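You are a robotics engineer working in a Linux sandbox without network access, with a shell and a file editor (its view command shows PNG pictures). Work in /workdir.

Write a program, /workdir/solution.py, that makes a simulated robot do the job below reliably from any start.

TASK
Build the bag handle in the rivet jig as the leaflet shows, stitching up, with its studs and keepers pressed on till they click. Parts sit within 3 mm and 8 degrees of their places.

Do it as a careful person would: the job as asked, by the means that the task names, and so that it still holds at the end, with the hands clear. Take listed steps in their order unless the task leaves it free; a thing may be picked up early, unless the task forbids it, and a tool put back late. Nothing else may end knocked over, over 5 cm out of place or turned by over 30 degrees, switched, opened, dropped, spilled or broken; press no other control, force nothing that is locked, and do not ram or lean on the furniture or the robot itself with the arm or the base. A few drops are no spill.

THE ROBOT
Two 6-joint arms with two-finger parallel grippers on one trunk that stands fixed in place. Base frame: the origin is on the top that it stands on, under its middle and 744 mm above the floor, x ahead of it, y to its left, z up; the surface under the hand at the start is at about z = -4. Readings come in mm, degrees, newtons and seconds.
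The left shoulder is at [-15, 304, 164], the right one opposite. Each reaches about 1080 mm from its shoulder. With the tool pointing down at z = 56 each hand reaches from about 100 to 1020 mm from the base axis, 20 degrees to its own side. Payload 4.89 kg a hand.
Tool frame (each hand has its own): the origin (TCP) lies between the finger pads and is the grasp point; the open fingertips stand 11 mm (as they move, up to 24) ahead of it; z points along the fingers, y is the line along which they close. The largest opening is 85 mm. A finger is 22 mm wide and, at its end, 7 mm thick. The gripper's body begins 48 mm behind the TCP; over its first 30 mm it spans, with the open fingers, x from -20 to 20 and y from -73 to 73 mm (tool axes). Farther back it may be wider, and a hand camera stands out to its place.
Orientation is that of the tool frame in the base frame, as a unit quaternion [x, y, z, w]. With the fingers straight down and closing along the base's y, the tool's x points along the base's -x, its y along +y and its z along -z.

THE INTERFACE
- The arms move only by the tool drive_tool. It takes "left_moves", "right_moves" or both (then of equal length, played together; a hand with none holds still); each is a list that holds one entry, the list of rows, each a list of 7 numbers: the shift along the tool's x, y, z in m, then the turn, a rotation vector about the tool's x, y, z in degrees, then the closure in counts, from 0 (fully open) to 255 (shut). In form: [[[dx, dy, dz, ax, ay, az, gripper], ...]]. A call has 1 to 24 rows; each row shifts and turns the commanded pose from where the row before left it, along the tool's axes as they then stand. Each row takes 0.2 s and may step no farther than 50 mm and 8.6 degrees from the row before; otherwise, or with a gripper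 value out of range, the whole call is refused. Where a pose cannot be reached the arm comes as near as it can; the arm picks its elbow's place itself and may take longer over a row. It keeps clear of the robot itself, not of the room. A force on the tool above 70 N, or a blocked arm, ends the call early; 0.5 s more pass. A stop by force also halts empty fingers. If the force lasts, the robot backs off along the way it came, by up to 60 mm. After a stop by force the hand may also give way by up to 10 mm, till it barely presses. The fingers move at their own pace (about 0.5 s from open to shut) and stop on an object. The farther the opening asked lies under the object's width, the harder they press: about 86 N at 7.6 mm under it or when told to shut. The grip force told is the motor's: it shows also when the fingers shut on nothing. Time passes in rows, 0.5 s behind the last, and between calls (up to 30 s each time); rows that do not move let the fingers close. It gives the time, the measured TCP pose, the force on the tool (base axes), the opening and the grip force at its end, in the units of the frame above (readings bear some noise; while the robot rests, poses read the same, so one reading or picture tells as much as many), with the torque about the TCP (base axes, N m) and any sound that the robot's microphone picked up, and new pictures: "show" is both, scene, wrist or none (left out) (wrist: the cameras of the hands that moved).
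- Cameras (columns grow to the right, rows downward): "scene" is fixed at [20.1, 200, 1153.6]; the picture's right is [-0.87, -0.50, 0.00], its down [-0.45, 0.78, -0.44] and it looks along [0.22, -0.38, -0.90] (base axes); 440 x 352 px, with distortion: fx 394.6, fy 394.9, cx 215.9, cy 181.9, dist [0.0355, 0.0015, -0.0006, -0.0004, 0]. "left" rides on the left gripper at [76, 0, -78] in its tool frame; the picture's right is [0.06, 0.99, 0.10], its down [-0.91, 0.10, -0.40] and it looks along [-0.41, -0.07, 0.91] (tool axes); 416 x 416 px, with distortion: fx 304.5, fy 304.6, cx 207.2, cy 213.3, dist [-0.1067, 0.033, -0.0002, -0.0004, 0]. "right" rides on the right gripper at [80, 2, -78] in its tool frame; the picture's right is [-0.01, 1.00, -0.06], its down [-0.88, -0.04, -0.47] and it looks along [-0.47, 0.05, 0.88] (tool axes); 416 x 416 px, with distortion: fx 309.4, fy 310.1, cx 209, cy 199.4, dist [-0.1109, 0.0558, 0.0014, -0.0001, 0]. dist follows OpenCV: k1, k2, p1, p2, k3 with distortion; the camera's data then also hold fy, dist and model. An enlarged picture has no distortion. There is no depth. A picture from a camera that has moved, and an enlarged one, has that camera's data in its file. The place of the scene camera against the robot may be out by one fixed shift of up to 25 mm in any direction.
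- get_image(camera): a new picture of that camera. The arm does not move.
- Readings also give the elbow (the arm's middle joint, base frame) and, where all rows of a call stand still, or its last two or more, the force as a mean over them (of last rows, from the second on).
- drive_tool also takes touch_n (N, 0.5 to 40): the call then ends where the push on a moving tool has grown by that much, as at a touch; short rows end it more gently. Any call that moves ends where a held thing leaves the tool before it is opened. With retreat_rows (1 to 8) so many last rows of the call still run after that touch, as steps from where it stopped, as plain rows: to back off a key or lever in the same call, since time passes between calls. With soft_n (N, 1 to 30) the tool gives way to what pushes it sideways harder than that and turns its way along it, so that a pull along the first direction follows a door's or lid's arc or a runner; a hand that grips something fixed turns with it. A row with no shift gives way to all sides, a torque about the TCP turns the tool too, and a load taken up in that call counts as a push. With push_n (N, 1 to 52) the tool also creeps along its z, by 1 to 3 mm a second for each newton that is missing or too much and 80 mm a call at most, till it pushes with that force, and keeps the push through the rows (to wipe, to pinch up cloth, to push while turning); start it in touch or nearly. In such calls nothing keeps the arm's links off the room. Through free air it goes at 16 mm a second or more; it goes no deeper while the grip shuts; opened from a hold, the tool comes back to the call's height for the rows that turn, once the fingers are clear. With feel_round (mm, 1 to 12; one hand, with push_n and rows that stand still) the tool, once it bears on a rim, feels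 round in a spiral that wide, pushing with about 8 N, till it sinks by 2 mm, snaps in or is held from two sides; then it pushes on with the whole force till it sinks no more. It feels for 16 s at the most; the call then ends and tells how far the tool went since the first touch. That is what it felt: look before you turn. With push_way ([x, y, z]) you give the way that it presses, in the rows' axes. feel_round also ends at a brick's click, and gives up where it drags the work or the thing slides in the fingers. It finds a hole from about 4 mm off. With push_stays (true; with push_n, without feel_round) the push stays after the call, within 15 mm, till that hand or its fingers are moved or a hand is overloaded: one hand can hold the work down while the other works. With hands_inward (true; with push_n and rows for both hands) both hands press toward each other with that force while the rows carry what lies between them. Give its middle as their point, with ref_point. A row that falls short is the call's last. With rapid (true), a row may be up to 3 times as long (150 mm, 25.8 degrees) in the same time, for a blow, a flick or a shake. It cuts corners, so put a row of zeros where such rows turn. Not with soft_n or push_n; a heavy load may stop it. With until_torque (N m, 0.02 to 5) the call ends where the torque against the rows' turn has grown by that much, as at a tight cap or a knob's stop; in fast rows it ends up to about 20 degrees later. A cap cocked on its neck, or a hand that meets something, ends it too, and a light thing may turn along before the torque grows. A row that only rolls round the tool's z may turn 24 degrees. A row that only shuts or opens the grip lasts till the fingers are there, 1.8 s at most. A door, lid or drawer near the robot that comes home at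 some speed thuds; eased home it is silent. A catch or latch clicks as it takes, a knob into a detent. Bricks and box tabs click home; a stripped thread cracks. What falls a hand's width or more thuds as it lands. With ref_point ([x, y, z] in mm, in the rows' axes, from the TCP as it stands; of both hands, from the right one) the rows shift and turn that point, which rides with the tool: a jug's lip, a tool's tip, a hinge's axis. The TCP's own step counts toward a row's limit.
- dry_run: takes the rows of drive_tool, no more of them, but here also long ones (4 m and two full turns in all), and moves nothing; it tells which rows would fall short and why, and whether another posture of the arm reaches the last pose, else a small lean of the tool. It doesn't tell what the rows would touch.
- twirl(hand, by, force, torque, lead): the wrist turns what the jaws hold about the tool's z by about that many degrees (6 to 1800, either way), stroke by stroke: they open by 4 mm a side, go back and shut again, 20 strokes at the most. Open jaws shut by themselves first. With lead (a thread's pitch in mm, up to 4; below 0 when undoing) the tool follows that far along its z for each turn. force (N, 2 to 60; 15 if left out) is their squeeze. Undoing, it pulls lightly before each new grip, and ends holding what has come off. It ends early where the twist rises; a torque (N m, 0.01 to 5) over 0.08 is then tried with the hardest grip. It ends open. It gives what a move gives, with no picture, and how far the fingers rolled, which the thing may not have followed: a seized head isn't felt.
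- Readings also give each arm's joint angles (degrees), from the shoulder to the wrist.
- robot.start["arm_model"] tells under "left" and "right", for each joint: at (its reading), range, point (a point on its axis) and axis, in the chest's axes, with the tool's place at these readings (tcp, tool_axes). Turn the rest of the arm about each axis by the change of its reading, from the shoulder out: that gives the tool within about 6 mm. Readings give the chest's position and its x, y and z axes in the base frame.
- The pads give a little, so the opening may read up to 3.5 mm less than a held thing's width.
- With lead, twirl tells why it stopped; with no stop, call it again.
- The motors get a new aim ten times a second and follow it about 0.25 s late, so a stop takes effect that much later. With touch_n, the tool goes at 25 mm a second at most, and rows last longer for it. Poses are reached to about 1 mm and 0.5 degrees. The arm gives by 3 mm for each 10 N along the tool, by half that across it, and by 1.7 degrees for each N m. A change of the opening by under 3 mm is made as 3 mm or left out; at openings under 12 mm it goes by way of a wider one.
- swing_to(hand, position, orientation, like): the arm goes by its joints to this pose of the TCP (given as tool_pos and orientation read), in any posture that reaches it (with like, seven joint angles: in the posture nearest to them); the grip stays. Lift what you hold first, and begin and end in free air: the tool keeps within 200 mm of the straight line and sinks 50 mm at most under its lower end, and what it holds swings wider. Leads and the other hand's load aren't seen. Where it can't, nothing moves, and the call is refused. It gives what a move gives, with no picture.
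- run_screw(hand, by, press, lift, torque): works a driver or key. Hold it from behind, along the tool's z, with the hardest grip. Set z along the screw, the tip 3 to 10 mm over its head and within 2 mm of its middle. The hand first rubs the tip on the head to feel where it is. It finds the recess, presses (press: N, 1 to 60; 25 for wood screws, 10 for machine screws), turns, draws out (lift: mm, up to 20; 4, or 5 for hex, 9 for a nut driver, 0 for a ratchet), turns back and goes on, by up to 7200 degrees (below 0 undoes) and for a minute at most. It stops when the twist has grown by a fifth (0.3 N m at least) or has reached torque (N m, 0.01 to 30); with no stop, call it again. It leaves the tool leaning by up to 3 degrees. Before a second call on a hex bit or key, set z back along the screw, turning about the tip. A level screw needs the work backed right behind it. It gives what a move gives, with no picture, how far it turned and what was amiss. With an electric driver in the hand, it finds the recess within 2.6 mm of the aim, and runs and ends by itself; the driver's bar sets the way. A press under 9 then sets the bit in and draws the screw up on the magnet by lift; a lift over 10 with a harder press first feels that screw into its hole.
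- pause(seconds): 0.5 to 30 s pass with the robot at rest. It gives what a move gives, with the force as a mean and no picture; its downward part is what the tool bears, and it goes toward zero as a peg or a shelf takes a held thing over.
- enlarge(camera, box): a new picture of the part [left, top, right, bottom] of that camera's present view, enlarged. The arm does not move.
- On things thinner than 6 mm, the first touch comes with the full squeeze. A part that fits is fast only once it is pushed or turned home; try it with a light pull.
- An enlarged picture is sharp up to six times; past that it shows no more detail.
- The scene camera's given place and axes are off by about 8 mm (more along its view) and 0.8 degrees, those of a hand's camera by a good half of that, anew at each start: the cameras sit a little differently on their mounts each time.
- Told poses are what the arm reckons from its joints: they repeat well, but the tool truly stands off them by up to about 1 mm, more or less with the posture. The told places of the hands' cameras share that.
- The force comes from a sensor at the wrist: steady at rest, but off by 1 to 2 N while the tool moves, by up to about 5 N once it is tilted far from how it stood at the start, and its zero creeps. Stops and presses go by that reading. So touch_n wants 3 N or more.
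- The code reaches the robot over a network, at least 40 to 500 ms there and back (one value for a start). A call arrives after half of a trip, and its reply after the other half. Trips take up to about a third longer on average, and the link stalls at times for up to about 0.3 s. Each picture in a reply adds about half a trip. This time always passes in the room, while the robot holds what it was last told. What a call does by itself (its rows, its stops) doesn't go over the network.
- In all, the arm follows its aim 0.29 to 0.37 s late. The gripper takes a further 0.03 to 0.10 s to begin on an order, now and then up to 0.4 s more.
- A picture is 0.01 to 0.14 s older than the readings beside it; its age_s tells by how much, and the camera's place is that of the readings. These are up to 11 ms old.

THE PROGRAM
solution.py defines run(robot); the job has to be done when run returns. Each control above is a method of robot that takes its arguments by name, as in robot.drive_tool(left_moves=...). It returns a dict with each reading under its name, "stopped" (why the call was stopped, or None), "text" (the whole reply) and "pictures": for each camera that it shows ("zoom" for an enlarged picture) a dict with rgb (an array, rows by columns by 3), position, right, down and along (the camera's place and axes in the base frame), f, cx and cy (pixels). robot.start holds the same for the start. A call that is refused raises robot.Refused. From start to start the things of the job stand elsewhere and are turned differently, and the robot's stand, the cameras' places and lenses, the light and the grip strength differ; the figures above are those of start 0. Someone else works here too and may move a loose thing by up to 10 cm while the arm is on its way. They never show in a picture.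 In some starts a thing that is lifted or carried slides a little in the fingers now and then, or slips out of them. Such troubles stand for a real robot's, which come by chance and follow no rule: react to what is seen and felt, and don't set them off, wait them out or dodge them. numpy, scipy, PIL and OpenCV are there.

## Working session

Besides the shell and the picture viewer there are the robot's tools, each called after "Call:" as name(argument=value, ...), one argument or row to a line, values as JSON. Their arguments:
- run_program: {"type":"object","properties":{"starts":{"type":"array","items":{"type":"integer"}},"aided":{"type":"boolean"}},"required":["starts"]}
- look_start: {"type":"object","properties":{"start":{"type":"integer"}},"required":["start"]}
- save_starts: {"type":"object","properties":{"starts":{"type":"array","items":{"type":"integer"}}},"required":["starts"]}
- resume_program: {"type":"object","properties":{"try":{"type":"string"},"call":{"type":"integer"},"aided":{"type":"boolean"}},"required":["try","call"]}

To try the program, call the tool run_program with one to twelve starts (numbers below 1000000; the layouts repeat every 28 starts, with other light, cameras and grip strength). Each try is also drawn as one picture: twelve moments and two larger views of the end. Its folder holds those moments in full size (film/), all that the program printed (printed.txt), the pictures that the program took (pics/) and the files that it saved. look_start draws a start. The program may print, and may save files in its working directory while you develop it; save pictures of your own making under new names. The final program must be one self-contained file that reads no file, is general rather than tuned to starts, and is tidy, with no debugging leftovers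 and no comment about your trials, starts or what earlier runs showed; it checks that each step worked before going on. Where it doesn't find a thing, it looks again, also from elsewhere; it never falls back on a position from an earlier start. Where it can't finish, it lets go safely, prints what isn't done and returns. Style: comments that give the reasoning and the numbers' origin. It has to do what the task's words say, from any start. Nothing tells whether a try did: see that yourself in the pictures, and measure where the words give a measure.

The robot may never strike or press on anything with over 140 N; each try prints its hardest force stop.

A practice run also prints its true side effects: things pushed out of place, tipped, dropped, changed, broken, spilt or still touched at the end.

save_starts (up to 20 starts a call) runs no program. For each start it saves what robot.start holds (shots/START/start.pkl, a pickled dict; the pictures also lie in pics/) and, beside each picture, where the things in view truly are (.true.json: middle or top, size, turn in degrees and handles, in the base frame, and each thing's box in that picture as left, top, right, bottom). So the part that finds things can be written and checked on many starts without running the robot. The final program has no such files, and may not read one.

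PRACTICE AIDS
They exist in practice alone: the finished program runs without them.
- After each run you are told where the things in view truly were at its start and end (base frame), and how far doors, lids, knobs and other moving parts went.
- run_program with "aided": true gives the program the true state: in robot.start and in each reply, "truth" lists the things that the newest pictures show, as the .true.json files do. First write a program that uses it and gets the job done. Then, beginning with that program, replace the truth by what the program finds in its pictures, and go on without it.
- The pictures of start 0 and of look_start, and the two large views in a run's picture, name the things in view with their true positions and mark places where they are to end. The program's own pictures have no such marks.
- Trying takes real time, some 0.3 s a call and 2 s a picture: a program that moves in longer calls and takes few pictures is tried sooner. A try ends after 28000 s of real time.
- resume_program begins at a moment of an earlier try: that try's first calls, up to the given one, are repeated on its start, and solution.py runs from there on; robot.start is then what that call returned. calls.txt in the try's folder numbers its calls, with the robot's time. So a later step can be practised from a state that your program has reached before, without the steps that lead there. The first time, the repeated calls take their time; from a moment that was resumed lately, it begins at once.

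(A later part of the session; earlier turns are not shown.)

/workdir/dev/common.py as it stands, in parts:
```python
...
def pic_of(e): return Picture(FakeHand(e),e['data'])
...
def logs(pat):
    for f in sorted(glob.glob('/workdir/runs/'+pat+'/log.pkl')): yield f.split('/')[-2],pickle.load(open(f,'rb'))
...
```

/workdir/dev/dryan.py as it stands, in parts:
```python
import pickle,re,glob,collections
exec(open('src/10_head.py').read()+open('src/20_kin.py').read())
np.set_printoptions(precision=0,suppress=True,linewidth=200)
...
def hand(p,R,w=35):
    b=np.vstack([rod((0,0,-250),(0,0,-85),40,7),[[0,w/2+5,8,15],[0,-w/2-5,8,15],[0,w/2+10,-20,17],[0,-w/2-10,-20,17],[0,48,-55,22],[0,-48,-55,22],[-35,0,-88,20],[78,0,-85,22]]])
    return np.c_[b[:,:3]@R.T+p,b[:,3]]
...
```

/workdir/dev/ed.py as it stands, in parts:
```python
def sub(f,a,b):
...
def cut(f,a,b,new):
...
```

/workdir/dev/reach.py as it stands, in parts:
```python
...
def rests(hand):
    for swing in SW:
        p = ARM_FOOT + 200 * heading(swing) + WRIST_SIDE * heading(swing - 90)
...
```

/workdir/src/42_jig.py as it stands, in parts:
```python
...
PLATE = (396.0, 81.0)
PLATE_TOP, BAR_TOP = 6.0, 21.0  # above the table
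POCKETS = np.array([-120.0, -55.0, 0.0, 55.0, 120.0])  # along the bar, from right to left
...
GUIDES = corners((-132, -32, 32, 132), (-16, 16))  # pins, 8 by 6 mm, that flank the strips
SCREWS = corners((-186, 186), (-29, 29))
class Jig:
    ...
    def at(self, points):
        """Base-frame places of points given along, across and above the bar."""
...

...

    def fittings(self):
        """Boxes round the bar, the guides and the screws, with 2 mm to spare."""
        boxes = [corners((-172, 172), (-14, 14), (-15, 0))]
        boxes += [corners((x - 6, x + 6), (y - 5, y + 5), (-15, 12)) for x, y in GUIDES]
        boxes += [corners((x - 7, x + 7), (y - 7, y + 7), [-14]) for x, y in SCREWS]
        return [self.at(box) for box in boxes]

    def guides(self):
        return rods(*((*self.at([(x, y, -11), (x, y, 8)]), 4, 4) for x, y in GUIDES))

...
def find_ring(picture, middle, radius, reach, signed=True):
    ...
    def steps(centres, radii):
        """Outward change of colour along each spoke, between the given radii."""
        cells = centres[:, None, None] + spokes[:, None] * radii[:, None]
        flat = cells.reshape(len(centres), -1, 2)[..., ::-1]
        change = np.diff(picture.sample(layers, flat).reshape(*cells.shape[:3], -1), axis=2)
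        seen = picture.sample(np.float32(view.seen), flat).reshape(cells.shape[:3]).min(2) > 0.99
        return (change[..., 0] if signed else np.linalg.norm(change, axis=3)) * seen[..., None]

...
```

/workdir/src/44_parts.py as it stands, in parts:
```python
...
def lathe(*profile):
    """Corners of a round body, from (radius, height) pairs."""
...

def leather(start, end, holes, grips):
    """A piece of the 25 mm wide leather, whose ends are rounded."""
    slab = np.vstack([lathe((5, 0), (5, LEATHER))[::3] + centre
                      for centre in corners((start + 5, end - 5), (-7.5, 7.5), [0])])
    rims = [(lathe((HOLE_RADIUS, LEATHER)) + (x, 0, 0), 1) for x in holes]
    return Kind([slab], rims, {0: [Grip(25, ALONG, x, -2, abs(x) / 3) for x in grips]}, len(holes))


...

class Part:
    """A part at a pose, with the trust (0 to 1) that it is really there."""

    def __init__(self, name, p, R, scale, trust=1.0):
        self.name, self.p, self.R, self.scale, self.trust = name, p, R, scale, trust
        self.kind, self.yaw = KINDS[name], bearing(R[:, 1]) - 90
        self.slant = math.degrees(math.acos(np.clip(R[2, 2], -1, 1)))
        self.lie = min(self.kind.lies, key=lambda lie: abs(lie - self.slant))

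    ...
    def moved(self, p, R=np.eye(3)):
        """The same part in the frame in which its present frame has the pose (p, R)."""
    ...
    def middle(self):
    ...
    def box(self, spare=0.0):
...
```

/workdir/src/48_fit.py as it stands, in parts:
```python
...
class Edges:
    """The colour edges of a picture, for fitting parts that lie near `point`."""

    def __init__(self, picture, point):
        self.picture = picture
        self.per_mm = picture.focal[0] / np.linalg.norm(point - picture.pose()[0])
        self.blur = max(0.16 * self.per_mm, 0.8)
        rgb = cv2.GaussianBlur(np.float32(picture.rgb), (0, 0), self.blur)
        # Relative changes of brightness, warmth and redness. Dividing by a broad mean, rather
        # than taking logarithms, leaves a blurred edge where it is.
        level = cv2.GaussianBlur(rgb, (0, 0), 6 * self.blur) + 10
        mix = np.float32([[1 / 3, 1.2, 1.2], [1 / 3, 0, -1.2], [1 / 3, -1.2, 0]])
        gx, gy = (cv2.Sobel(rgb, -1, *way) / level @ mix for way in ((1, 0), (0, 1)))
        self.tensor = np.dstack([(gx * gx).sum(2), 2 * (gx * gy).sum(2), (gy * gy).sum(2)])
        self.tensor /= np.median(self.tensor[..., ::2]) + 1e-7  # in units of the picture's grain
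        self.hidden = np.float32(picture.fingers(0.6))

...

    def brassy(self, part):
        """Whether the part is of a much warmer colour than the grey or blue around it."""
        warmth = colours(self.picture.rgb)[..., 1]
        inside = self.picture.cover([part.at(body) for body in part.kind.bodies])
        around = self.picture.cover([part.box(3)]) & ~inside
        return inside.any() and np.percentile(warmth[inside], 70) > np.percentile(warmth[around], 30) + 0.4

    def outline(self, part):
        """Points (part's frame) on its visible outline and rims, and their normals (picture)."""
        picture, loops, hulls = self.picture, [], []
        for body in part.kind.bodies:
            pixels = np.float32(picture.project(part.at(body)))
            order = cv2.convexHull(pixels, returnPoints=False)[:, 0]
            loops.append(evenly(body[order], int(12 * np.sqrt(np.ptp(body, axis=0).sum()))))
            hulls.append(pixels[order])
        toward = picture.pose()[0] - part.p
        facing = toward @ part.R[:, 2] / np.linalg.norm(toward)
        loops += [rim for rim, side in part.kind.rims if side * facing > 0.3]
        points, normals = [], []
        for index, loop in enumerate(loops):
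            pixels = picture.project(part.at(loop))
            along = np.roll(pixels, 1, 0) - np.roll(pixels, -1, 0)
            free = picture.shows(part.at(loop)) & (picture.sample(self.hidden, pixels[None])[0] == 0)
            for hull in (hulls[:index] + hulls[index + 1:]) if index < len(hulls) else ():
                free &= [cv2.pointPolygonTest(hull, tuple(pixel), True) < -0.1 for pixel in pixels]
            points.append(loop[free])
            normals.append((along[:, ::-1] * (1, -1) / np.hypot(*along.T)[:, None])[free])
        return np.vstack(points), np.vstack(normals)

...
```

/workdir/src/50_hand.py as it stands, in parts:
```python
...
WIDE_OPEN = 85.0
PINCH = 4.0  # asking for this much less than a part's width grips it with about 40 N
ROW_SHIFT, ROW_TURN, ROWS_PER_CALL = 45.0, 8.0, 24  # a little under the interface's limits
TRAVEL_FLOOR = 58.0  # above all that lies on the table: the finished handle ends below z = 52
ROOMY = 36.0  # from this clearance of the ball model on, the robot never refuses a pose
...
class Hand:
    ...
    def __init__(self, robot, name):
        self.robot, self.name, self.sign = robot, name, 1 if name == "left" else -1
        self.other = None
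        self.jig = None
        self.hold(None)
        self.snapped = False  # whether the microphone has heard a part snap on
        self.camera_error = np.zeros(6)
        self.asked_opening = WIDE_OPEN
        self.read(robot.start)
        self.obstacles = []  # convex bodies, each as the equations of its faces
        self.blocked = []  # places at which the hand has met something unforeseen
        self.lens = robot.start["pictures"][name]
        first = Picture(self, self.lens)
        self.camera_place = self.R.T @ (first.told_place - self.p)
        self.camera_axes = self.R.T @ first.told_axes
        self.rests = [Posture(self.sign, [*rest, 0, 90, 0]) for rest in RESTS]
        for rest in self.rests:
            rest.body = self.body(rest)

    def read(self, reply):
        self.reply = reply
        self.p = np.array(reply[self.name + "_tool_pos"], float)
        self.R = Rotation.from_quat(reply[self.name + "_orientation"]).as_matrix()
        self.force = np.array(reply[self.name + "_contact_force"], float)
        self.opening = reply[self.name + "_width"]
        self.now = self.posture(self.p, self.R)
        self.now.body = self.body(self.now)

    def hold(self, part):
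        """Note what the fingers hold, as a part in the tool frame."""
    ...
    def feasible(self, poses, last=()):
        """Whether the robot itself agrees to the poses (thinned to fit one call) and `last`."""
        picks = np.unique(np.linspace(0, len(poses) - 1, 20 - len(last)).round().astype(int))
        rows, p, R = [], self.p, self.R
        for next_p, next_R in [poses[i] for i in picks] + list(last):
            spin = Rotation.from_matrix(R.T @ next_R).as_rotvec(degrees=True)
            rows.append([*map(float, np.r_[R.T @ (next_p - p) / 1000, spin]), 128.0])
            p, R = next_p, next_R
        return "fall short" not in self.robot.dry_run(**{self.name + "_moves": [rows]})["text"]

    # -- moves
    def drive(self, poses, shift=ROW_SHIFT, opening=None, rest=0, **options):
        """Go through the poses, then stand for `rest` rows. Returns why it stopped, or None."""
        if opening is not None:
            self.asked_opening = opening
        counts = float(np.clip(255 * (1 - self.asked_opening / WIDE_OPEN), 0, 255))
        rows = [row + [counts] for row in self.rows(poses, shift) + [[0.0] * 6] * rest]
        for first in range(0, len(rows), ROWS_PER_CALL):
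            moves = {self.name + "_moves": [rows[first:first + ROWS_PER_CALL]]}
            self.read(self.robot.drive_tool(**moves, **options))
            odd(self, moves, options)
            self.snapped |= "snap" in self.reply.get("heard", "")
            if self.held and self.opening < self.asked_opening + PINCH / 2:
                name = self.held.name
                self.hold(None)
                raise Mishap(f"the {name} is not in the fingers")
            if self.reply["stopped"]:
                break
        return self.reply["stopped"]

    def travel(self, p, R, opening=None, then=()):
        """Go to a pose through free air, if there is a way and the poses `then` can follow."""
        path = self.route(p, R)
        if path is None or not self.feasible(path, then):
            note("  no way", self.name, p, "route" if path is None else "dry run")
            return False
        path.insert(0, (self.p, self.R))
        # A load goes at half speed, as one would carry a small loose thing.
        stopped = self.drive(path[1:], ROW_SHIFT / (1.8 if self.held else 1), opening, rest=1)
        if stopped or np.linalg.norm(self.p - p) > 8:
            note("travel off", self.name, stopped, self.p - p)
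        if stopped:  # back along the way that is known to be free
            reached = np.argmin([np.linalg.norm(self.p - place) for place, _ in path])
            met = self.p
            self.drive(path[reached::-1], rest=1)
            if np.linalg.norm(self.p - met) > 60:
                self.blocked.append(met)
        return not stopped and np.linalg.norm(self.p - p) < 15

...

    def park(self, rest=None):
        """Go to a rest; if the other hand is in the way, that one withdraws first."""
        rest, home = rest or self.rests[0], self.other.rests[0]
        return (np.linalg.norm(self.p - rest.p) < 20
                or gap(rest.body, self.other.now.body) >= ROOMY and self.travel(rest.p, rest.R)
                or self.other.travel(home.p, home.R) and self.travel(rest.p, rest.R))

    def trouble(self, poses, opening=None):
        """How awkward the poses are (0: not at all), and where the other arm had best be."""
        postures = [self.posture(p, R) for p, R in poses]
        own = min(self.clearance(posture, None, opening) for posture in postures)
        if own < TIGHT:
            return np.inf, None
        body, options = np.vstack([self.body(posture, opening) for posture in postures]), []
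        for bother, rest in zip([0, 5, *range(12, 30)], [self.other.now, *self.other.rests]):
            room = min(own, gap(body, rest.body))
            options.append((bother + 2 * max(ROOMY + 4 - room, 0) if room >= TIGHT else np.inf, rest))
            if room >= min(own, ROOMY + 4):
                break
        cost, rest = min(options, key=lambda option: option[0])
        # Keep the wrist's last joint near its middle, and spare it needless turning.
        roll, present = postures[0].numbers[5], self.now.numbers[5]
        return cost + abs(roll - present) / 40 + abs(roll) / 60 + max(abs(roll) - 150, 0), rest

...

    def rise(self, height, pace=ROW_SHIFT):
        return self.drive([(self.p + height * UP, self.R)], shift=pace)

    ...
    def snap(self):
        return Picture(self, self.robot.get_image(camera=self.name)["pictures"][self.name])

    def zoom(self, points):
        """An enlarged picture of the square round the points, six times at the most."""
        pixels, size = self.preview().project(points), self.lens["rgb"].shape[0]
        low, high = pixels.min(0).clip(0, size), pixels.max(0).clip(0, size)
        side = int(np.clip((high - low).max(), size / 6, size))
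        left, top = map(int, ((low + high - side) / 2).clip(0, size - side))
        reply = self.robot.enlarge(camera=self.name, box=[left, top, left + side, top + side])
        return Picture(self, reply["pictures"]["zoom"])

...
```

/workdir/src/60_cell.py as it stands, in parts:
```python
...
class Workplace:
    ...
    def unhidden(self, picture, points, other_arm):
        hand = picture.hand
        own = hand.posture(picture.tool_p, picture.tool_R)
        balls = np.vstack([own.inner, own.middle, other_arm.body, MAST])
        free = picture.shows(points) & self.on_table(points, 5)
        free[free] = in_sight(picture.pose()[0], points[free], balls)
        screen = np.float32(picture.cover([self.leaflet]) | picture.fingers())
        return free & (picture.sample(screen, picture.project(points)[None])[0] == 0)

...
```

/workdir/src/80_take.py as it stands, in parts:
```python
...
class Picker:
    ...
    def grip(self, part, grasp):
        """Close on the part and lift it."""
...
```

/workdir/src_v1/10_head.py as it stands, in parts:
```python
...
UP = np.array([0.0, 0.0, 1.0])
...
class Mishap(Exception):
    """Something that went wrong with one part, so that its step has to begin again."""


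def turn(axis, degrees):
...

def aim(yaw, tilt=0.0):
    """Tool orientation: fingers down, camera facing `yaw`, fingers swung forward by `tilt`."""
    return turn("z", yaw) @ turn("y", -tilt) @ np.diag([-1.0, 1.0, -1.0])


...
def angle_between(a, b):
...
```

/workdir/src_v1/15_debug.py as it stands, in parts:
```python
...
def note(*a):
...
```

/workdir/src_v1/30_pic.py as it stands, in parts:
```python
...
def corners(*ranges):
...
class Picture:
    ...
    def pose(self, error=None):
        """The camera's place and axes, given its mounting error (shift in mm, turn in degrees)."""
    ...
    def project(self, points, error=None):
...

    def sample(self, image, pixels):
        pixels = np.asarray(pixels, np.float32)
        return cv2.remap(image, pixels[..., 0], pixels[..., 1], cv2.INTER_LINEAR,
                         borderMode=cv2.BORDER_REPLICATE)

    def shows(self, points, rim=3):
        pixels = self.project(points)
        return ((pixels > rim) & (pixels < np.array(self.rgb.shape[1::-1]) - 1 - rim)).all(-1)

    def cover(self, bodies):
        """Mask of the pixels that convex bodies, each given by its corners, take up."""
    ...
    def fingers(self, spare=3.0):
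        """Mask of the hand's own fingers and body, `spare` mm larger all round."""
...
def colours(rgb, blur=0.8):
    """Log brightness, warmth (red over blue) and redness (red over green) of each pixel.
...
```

View /workdir/out/a.png

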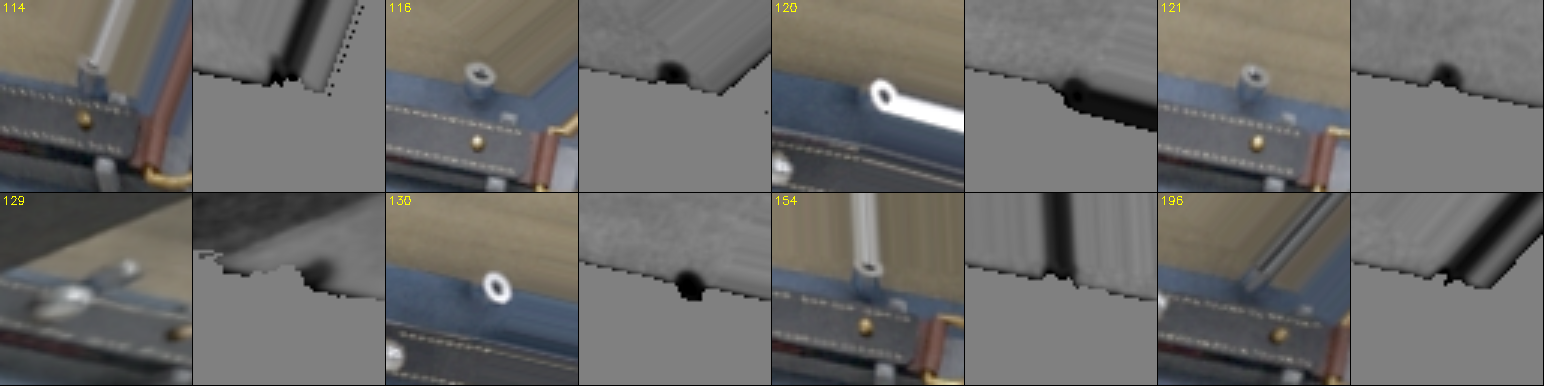

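```bash
cd /workdir && cp -r src src_v2 && cat > /tmp/a.py <<'EOF'
exec(open('/workdir/dev/common.py').read())
ys=np.arange(7,13.1,0.5); print('    ',ys)
for s,log in logs('021_*'):
    for i,e in enumerate(log):
        if e['tag'] in('hover','check') and 'fit' in e and e['fit'][0]=='black' and e['fit'][4]>0.44:
            P=pic_of(e); f=Part(*e['fit']); L=colours(P.rgb)[...,0]
            xs=np.arange(-60,60,0.5)+((P.tool_p-f.p)@f.R[:,0])
            pts=f.at(corners(xs,ys,[LEATHER])).reshape(len(xs),len(ys),3); px=P.project(pts)
            ok=(P.shows(pts)&(P.sample(np.float32(P.fingers()),px)==0)).all(1)
            v=P.sample(L,px)[ok].mean(0); print(s[9:],e['tag'],round(f.trust,2),(v-v[0]).round(1))
EOF
python3 /tmp/a.py | head -16
```

```text
     [ 7.   7.5  8.   8.5  9.   9.5 10.  10.5 11.  11.5 12.  12.5 13. ]
10 hover 0.89 [0.  0.  0.2 0.5 0.8 0.9 0.7 0.5 0.2 0.1 0.2 0.4 0.5]
10 check 0.65 [0.  0.  0.  0.  0.  0.1 0.3 0.5 0.8 0.8 0.6 0.4 0.2]
13 hover 0.78 [0.  0.  0.1 0.4 0.7 0.8 0.7 0.4 0.1 0.  0.1 0.2 0.4]
13 check 0.63 [0.  0.  0.1 0.3 0.6 0.7 0.6 0.4 0.1 0.  0.1 0.1 0.2]
16 hover 0.92 [ 0.  -0.   0.1  0.3  0.6  0.7  0.5  0.2  0.  -0.   0.   0.1  0.2]
16 check 0.69 [0.  0.  0.1 0.3 0.5 0.7 0.6 0.3 0.1 0.1 0.1 0.2 0.2]
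2 hover 0.91 [ 0.  -0.  -0.   0.2  0.5  0.7  0.5  0.2 -0.  -0.   0.   0.1  0.2]
2 check 0.76 [ 0.  -0.  -0.   0.1  0.5  0.7  0.5  0.2 -0.  -0.   0.   0.1  0.2]
27 hover 0.79 [0.  0.  0.2 0.5 0.7 0.8 0.7 0.4 0.2 0.1 0.  0.1 0.2]
27 check 0.56 [0.  0.  0.  0.1 0.3 0.5 0.7 0.7 0.6 0.4 0.2 0.1 0.1]
3 hover 0.91 [0.  0.  0.1 0.3 0.6 0.7 0.6 0.4 0.2 0.1 0.1 0.1 0.1]
3 check 0.54 [0.  0.1 0.3 0.5 0.6 0.5 0.3 0.1 0.  0.  0.1 0.1 0.2]
3 check 0.48 [0.  0.1 0.2 0.4 0.6 0.6 0.5 0.4 0.2 0.2 0.1 0.2 0.3]
3 check 0.55 [ 0.   0.1  0.3  0.3  0.3  0.2  0.1 -0.   0.   0.1  0.2  0.2  0.2]
3 hover 0.6 [0.  0.  0.  0.  0.  0.2 0.4 0.6 0.7 0.8 0.6 0.4 0.2]
```

```bash
cd /workdir && cat > /tmp/e.py <<'EOF'
exec(open('/workdir/dev/ed.py').read())
# ---- head
sub('10_head.py','''    """Something that went wrong with one part, so that its step has to begin again."""
''','''    """Something went wrong with a part (given as last known), so its step has to begin again."""

    def __init__(self, part, what):
        super().__init__(f"the {part.kind.title} {what}")
        self.part = part
''')
sub('10_head.py','''def aim(yaw, tilt=0.0):
    """Tool orientation: fingers down, camera facing `yaw`, fingers swung forward by `tilt`."""
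    return turn("z", yaw) @ turn("y", -tilt) @ np.diag([-1.0, 1.0, -1.0])
''','''def aim(yaw, tilt=0.0, roll=0.0):
    """Tool orientation: camera facing `yaw`, fingers down, then swung forward and sideways."""
    return turn("z", yaw) @ turn("x", roll) @ turn("y", -tilt) @ np.diag([-1.0, 1.0, -1.0])
''')
# ---- pictures
cut('30_pic.py','    def sample(self','    def shows(','''    def sample(self, image, pixels):
        """The image at any array of pixels. (OpenCV takes them only in rows of limited length.)"""
        shape, depth = np.shape(pixels)[:-1], image.shape[2:]
        rows = np.resize(np.float32(pixels), (math.prod(shape) // 256 + 1, 256, 2))
        values = cv2.remap(image, rows, None, cv2.INTER_LINEAR, borderMode=cv2.BORDER_REPLICATE)
        return values.reshape(-1, *depth)[:math.prod(shape)].reshape(*shape, *depth)

''')
sub('60_cell.py','picture.project(points)[None])[0] == 0','picture.project(points)) == 0')
sub('42_jig.py','''        cells = centres[:, None, None] + spokes[:, None] * radii[:, None]
        flat = cells.reshape(len(centres), -1, 2)[..., ::-1]
        change = np.diff(picture.sample(layers, flat).reshape(*cells.shape[:3], -1), axis=2)
        seen = picture.sample(np.float32(view.seen), flat).reshape(cells.shape[:3]).min(2) > 0.99
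''','''        cells = (centres[:, None, None] + spokes[:, None] * radii[:, None])[..., ::-1]
        change = np.diff(picture.sample(layers, cells), axis=2)
        seen = picture.sample(np.float32(view.seen), cells).min(2) > 0.99
''')
cut('42_jig.py','    def fittings(self):','    def guides(','''    def slabs(self):
        """The corners of the plate and of the bar."""
        x, y = np.array(PLATE) / 2
        return [self.at(corners((-x, x), (-y, y), (-BAR_TOP, PLATE_TOP - BAR_TOP))),
                self.at(corners((-170, 170), (-12.5, 12.5), (PLATE_TOP - BAR_TOP, 0)))]

    def fittings(self):
        """The corners of the guides and of the screws."""
        boxes = [corners((x - 4, x + 4), (y - 3, y + 3), (-15, 11)) for x, y in GUIDES]
        boxes += [corners((x - 5, x + 5), (y - 5, y + 5), [-14]) for x, y in SCREWS]
        return [self.at(box) for box in boxes]

''')
# ---- parts
cut('44_parts.py','def leather(','class Part:','''def leather(title, start, end, holes, grips):
    """A piece of the 25 mm wide leather, whose ends are rounded."""
    slab = np.vstack([lathe((5, 0), (5, LEATHER))[::3] + centre
                      for centre in corners((start + 5, end - 5), (-7.5, 7.5), [0])])
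    rims = [(lathe((HOLE_RADIUS, LEATHER)) + (x, 0, 0), 1) for x in holes]
    grips = [Grip(25, ALONG, (x, 0, 3), -2, abs(x) / 3) for x in grips]
    return Kind(title, [slab], rims, {0: grips}, len(holes))


def metal(width, yaws, height, z=0, bother=0, shown=0, final=True):
    """A grip, and the same with either edge of the pads, for where there is little room."""
    return [Grip(width, yaws, (0, 0, height), z, bother + 20 * (aside != shown), aside, 0, final)
            for aside in (shown, 7, -7)]


def toppled(width, height, yaws, other_width, other_yaws):
    """Grips that right a fallen part, and others that merely move it to where there is room."""
    righting = [Grip(width, yaws, (0, 0, height), 0, less, 0, RIGHTING[0] + less, False)
                for less in (0, 10, 20)]
    return (righting + metal(width, ALONG, height, bother=70, final=False)
            + metal(other_width, other_yaws, height, bother=95, final=False))


# A part's frame has its origin under its middle (a tab's: under its hole) and x along the handle.
# A grip meets `width` round `point` with the hand turned by one of `yaws` and leaning by `tilt`.
# The fingertips end `z` over the ground, and the point lies `shown` mm toward the camera in the
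# pads. `bother` ranks the grips; only in a `final` one can the part be fitted.
Grip = collections.namedtuple("Grip", "width yaws point z bother shown tilt final",
                              defaults=(0, 0, True))
# A kind's convex pieces, the rims that show from above (1) or below (-1), and its grips for each
# way in which it can lie: a turn about its y axis in degrees, 0 being upright.
Kind = collections.namedtuple("Kind", "title bodies rims lies holes round", defaults=(0, False))
LEATHER, HOLE_RADIUS, STITCHING = 3.5, 3.7, 9.5
RING = corners((30, 66), (-19, 19), (-3, 8))  # the box round a tab's ring and its loop
ALONG, ACROSS, ANY_YAW = (0, 180), (90, 270), range(0, 360, 20)
RIGHTING = (-60, 40)  # the hand can lean this far before its plug or its camera nears the table
STRIP_GRIPS = (0, 75, -75, 100, -100)  # clear of the rest's rails and of the jig's guides
DOME = [(7.5 * x, 6.2 + 6.3 * y) for x, y, _ in map(heading, range(0, 90, 12))]
KINDS = {
    # A fallen post rests on its flange and its tip; only the flange stands high enough to grip.
    "post": Kind("rivet post",
                 [lathe((6.4, 0), (6.5, 2.2)), lathe((2.9, 2.2), (2.9, 16.9), (1.5, 19))],
                 [(lathe((1.5, 19))[::2], 1)],
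                 {0: metal(5.8, ANY_YAW, 10, z=4, shown=4),
                  104: toppled(13, 1, [0], 13, (35, 145, 215, 325))}, round=True),
    # A fallen stud comes to rest anywhere on its dome.
    "stud": Kind("dome stud", [lathe((7.5, 0), *DOME)],
                 [(lathe((4.1, 0)), -1), (lathe((7.5, 0)), -1)],
                 {0: metal(15, ANY_YAW, 5, z=0.3), 180: toppled(15, 3.5, ANY_YAW, 15, ANY_YAW),
                  **dict.fromkeys(range(90, 180, 15), toppled(15, 3.5, [0], 14, ANY_YAW))},
                 round=True),
    # Held across, a keeper cannot be pushed home: the fingers would meet the handle first.
    "keeper": Kind("keeper", [np.vstack([corners((-5.6, 5.6), (-15.6, 15.6), (9, 11.2)),
                                         corners((-5, 5), (-15, 15), [11.8])]),
                              corners((-5.6, 5.6), (-15.6, -13), (0, 9)),
                              corners((-5.6, 5.6), (13, 15.6), (0, 9))], [],
                   {0: metal(31.2, ALONG, 8, z=3) + metal(11.2, ACROSS, 10, 6.5, 45, final=False),
                    90: toppled(31.2, 6, [0], 11.8, ACROSS),
                    180: toppled(31.2, 6, ALONG, 11.2, ACROSS)}),
    "tab": leather("ring tab", -22, 36, [0], [-8]),  # the fingers have to pass the outer guides
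    "core": leather("core strip", -90, 90, POCKETS[1:4], STRIP_GRIPS[:3]),
    "beige": leather("beige strip", -145, 145, POCKETS, STRIP_GRIPS),
    "black": leather("stitched strip", -145, 145, POCKETS, STRIP_GRIPS),
}


''')
# ---- fitting
cut('48_fit.py','    """The colour edges of a picture','        # Relative changes','''    """The colour edges of a picture, for fitting a part that lies about where `part` does."""

    def __init__(self, picture, part):
        self.picture = picture
        self.per_mm = picture.focal[0] / np.linalg.norm(part.middle() - picture.pose()[0])
        self.blur = max(0.16 * self.per_mm, 0.8)
        self.bright, self.warmth, _ = cv2.split(colours(picture.rgb, self.blur))
        rgb = cv2.GaussianBlur(np.float32(picture.rgb), (0, 0), self.blur)
        if part.name == "black":  # wipe out the stitching, which outshines the edge beside it
            brush = cv2.getStructuringElement(cv2.MORPH_ELLIPSE, (int(4 * self.per_mm) | 1,) * 2)
            rgb = cv2.morphologyEx(rgb, cv2.MORPH_OPEN, brush)
''')
cut('48_fit.py','    def brassy(','    def outline(','''    def excess(self, image, part, inner, outer):
        """By how much one percentile of the image on the part exceeds another one around it."""
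        inside = self.picture.cover([part.at(body) for body in part.kind.bodies])
        around = self.picture.cover([part.box(3)]) & ~inside
        if not (inside.any() and around.any()):
            return 0.0
        return np.percentile(image[inside], inner) - np.percentile(image[around], outer)

    def brassy(self, part):
        """Whether the part is of a much warmer colour than the grey or blue around it."""
        return self.excess(self.warmth, part, 70, 30) > 0.4

    def glinting(self, part):
        """Whether a lamp is mirrored in the part. On a stud it is 1.0 or more brighter."""
        return self.excess(self.bright, part, 100, 50) > 0.8

    def stitched(self, part):
        """Whether bright lines run along the strip where its stitching should be."""
        lines = [part.at(corners(range(-130, 130), (-y, y), [LEATHER]))
                 for y in STITCHING + np.array([-3, -1, 0, 1])]
        pixels = self.picture.project(np.array(lines))
        seen = self.picture.shows(lines[2]) & (self.picture.sample(self.hidden, pixels[2]) == 0)
        plain, *tried = self.picture.sample(self.bright, pixels[:, seen]).sum(1)
        return max(tried) - plain > 0.15 * seen.sum()  # stitching gives about 0.7

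''')
sub('48_fit.py','(picture.sample(self.hidden, pixels[None])[0] == 0)','(picture.sample(self.hidden, pixels) == 0)')
# ---- hand
sub('50_hand.py','''PINCH = 4.0  # asking for this much less than a part's width grips it with about 40 N
''','''HOLDING = 4.0  # the grip force reads 15 N or more on a part, and under 1 N on nothing
''')
sub('50_hand.py','''        self.blocked = []  # places at which the hand has met something unforeseen
''','''        self.blocked = []  # places at which the hand has met something unforeseen
        self.visited = []  # the poses from which it has set out since it last rested
''')
sub('50_hand.py','''    def read(self, reply):
        self.reply = reply
''','''    def call(self, control, **arguments):
        reply = getattr(self.robot, control)(**arguments)
        self.snapped |= "snap" in (reply.get("heard") or "")
        return reply

    def read(self, reply):
        self.reply = reply
''')
sub('50_hand.py','''        self.opening = reply[self.name + "_width"]
''','''        self.opening = reply[self.name + "_width"]
        self.gripping = reply[self.name + "_grip_force"] > HOLDING
''')
sub('50_hand.py','''        return "fall short" not in self.robot.dry_run(**{self.name + "_moves": [rows]})["text"]
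''','''        verdict = self.call("dry_run", **{self.name + "_moves": [rows]})["text"]
        if "fall short" in verdict: note("  dry", len(rows), verdict[:150].replace("\\n", " "))
        return "fall short" not in verdict
''')
cut('50_hand.py','            self.read(self.robot.drive_tool(','            if self.reply["stopped"]:','''            self.read(self.call("drive_tool", **moves, **options))
            odd(self, moves, options)
            if self.held and not self.gripping:
                lost = self.held.moved(self.p, self.R)
                self.hold(None)
                raise Mishap(lost, "slipped out of the fingers")
''')
sub('50_hand.py','''        path.insert(0, (self.p, self.R))
''','''        path.insert(0, (self.p, self.R))
        self.visited.append(path[0])
''')
cut('50_hand.py','    def park(self','    def trouble(','''    def go_to_rest(self, rest):
        there = (np.linalg.norm(self.p - rest.p) < 20 and angle_between(self.R, rest.R) < 10
                 or gap(rest.body, self.other.now.body) >= ROOMY and self.travel(rest.p, rest.R))
        if there:
            self.visited = []
        return there

    def withdraw(self):
        """Go to the first rest; out of a cramped corner, by the way that led into it."""
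        return self.go_to_rest(self.rests[0]) or any(
            self.travel(*pose) and self.go_to_rest(self.rests[0]) for pose in self.visited[:-6:-1])

    def park(self, rest=None):
        """Go to a rest. If the arms are in each other's way, they withdraw in turn."""
        rest = rest or self.rests[0]
        return rest is self.now or self.go_to_rest(rest) or any(
            hand.withdraw() and self.go_to_rest(rest) for hand in (self.other, self, self.other))

''')
sub('50_hand.py','''    def rise(self, height''','''    def press(self, force, rows, **options):
        """Bear straight down, however the hand leans."""
        self.drive([], rest=rows, push_n=force, push_way=(-UP @ self.R).tolist(), **options)

    def rise(self, height''')
sub('50_hand.py','self.robot.get_image(camera=self.name)','self.call("get_image", camera=self.name)')
sub('50_hand.py','self.robot.enlarge(camera=self.name, box','self.call("enlarge", camera=self.name, box')
EOF
python3 /tmp/e.py; grep -n "heard" -r runs/021_start3/notes.txt | head -3; python3 - <<'EOF'
import pickle
T=pickle.load(open('/workdir/runs/021_start12/trace.pkl','rb'))
for e in T:
    if e['stopped'] and 'left the tool' in e['stopped']: print(e['t'],e['held'],e['opening'],e['grip'])
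import glob
g=[e['grip'] for f in glob.glob('/workdir/runs/021_*/trace.pkl') for e in pickle.load(open(f,'rb')) if e['held']]
print(sorted(g)[:45])
EOF
```

```text
90:   >> 502.6 heard: thud | stopped in row 11 (left hand): the held thing left the tool
175:   >> 853.1 the right tool went since the first touch: [0.0, 0.5, -2.7] | heard: snap | stopped in row 1 (right hand): it sank and bears again, or is held from two sides
190:   >> 898.5 heard: snap
297.3 post 0.0 76.4
320.7 post 0.0 76.6
344.9 post 0.0 76.6
489.3 post 0.0 70.6
572.2 None 0.0 75.4
642.8 post 0.0 76.3
[0.1, 0.1, 0.1, 15.6, 16.0, 16.1, 16.1, 16.3, 16.3, 16.3, 16.3, 16.4, 16.4, 16.5, 16.6, 16.6, 16.8, 16.8, 16.8, 16.9, 16.9, 16.9, 16.9, 16.9, 17.0, 17.0, 17.0, 17.0, 17.0, 17.0, 17.1, 17.1, 17.1, 17.2, 17.2, 17.2, 17.2, 17.2, 17.3, 17.3, 17.4, 17.4, 17.4, 17.4, 17.4]
```

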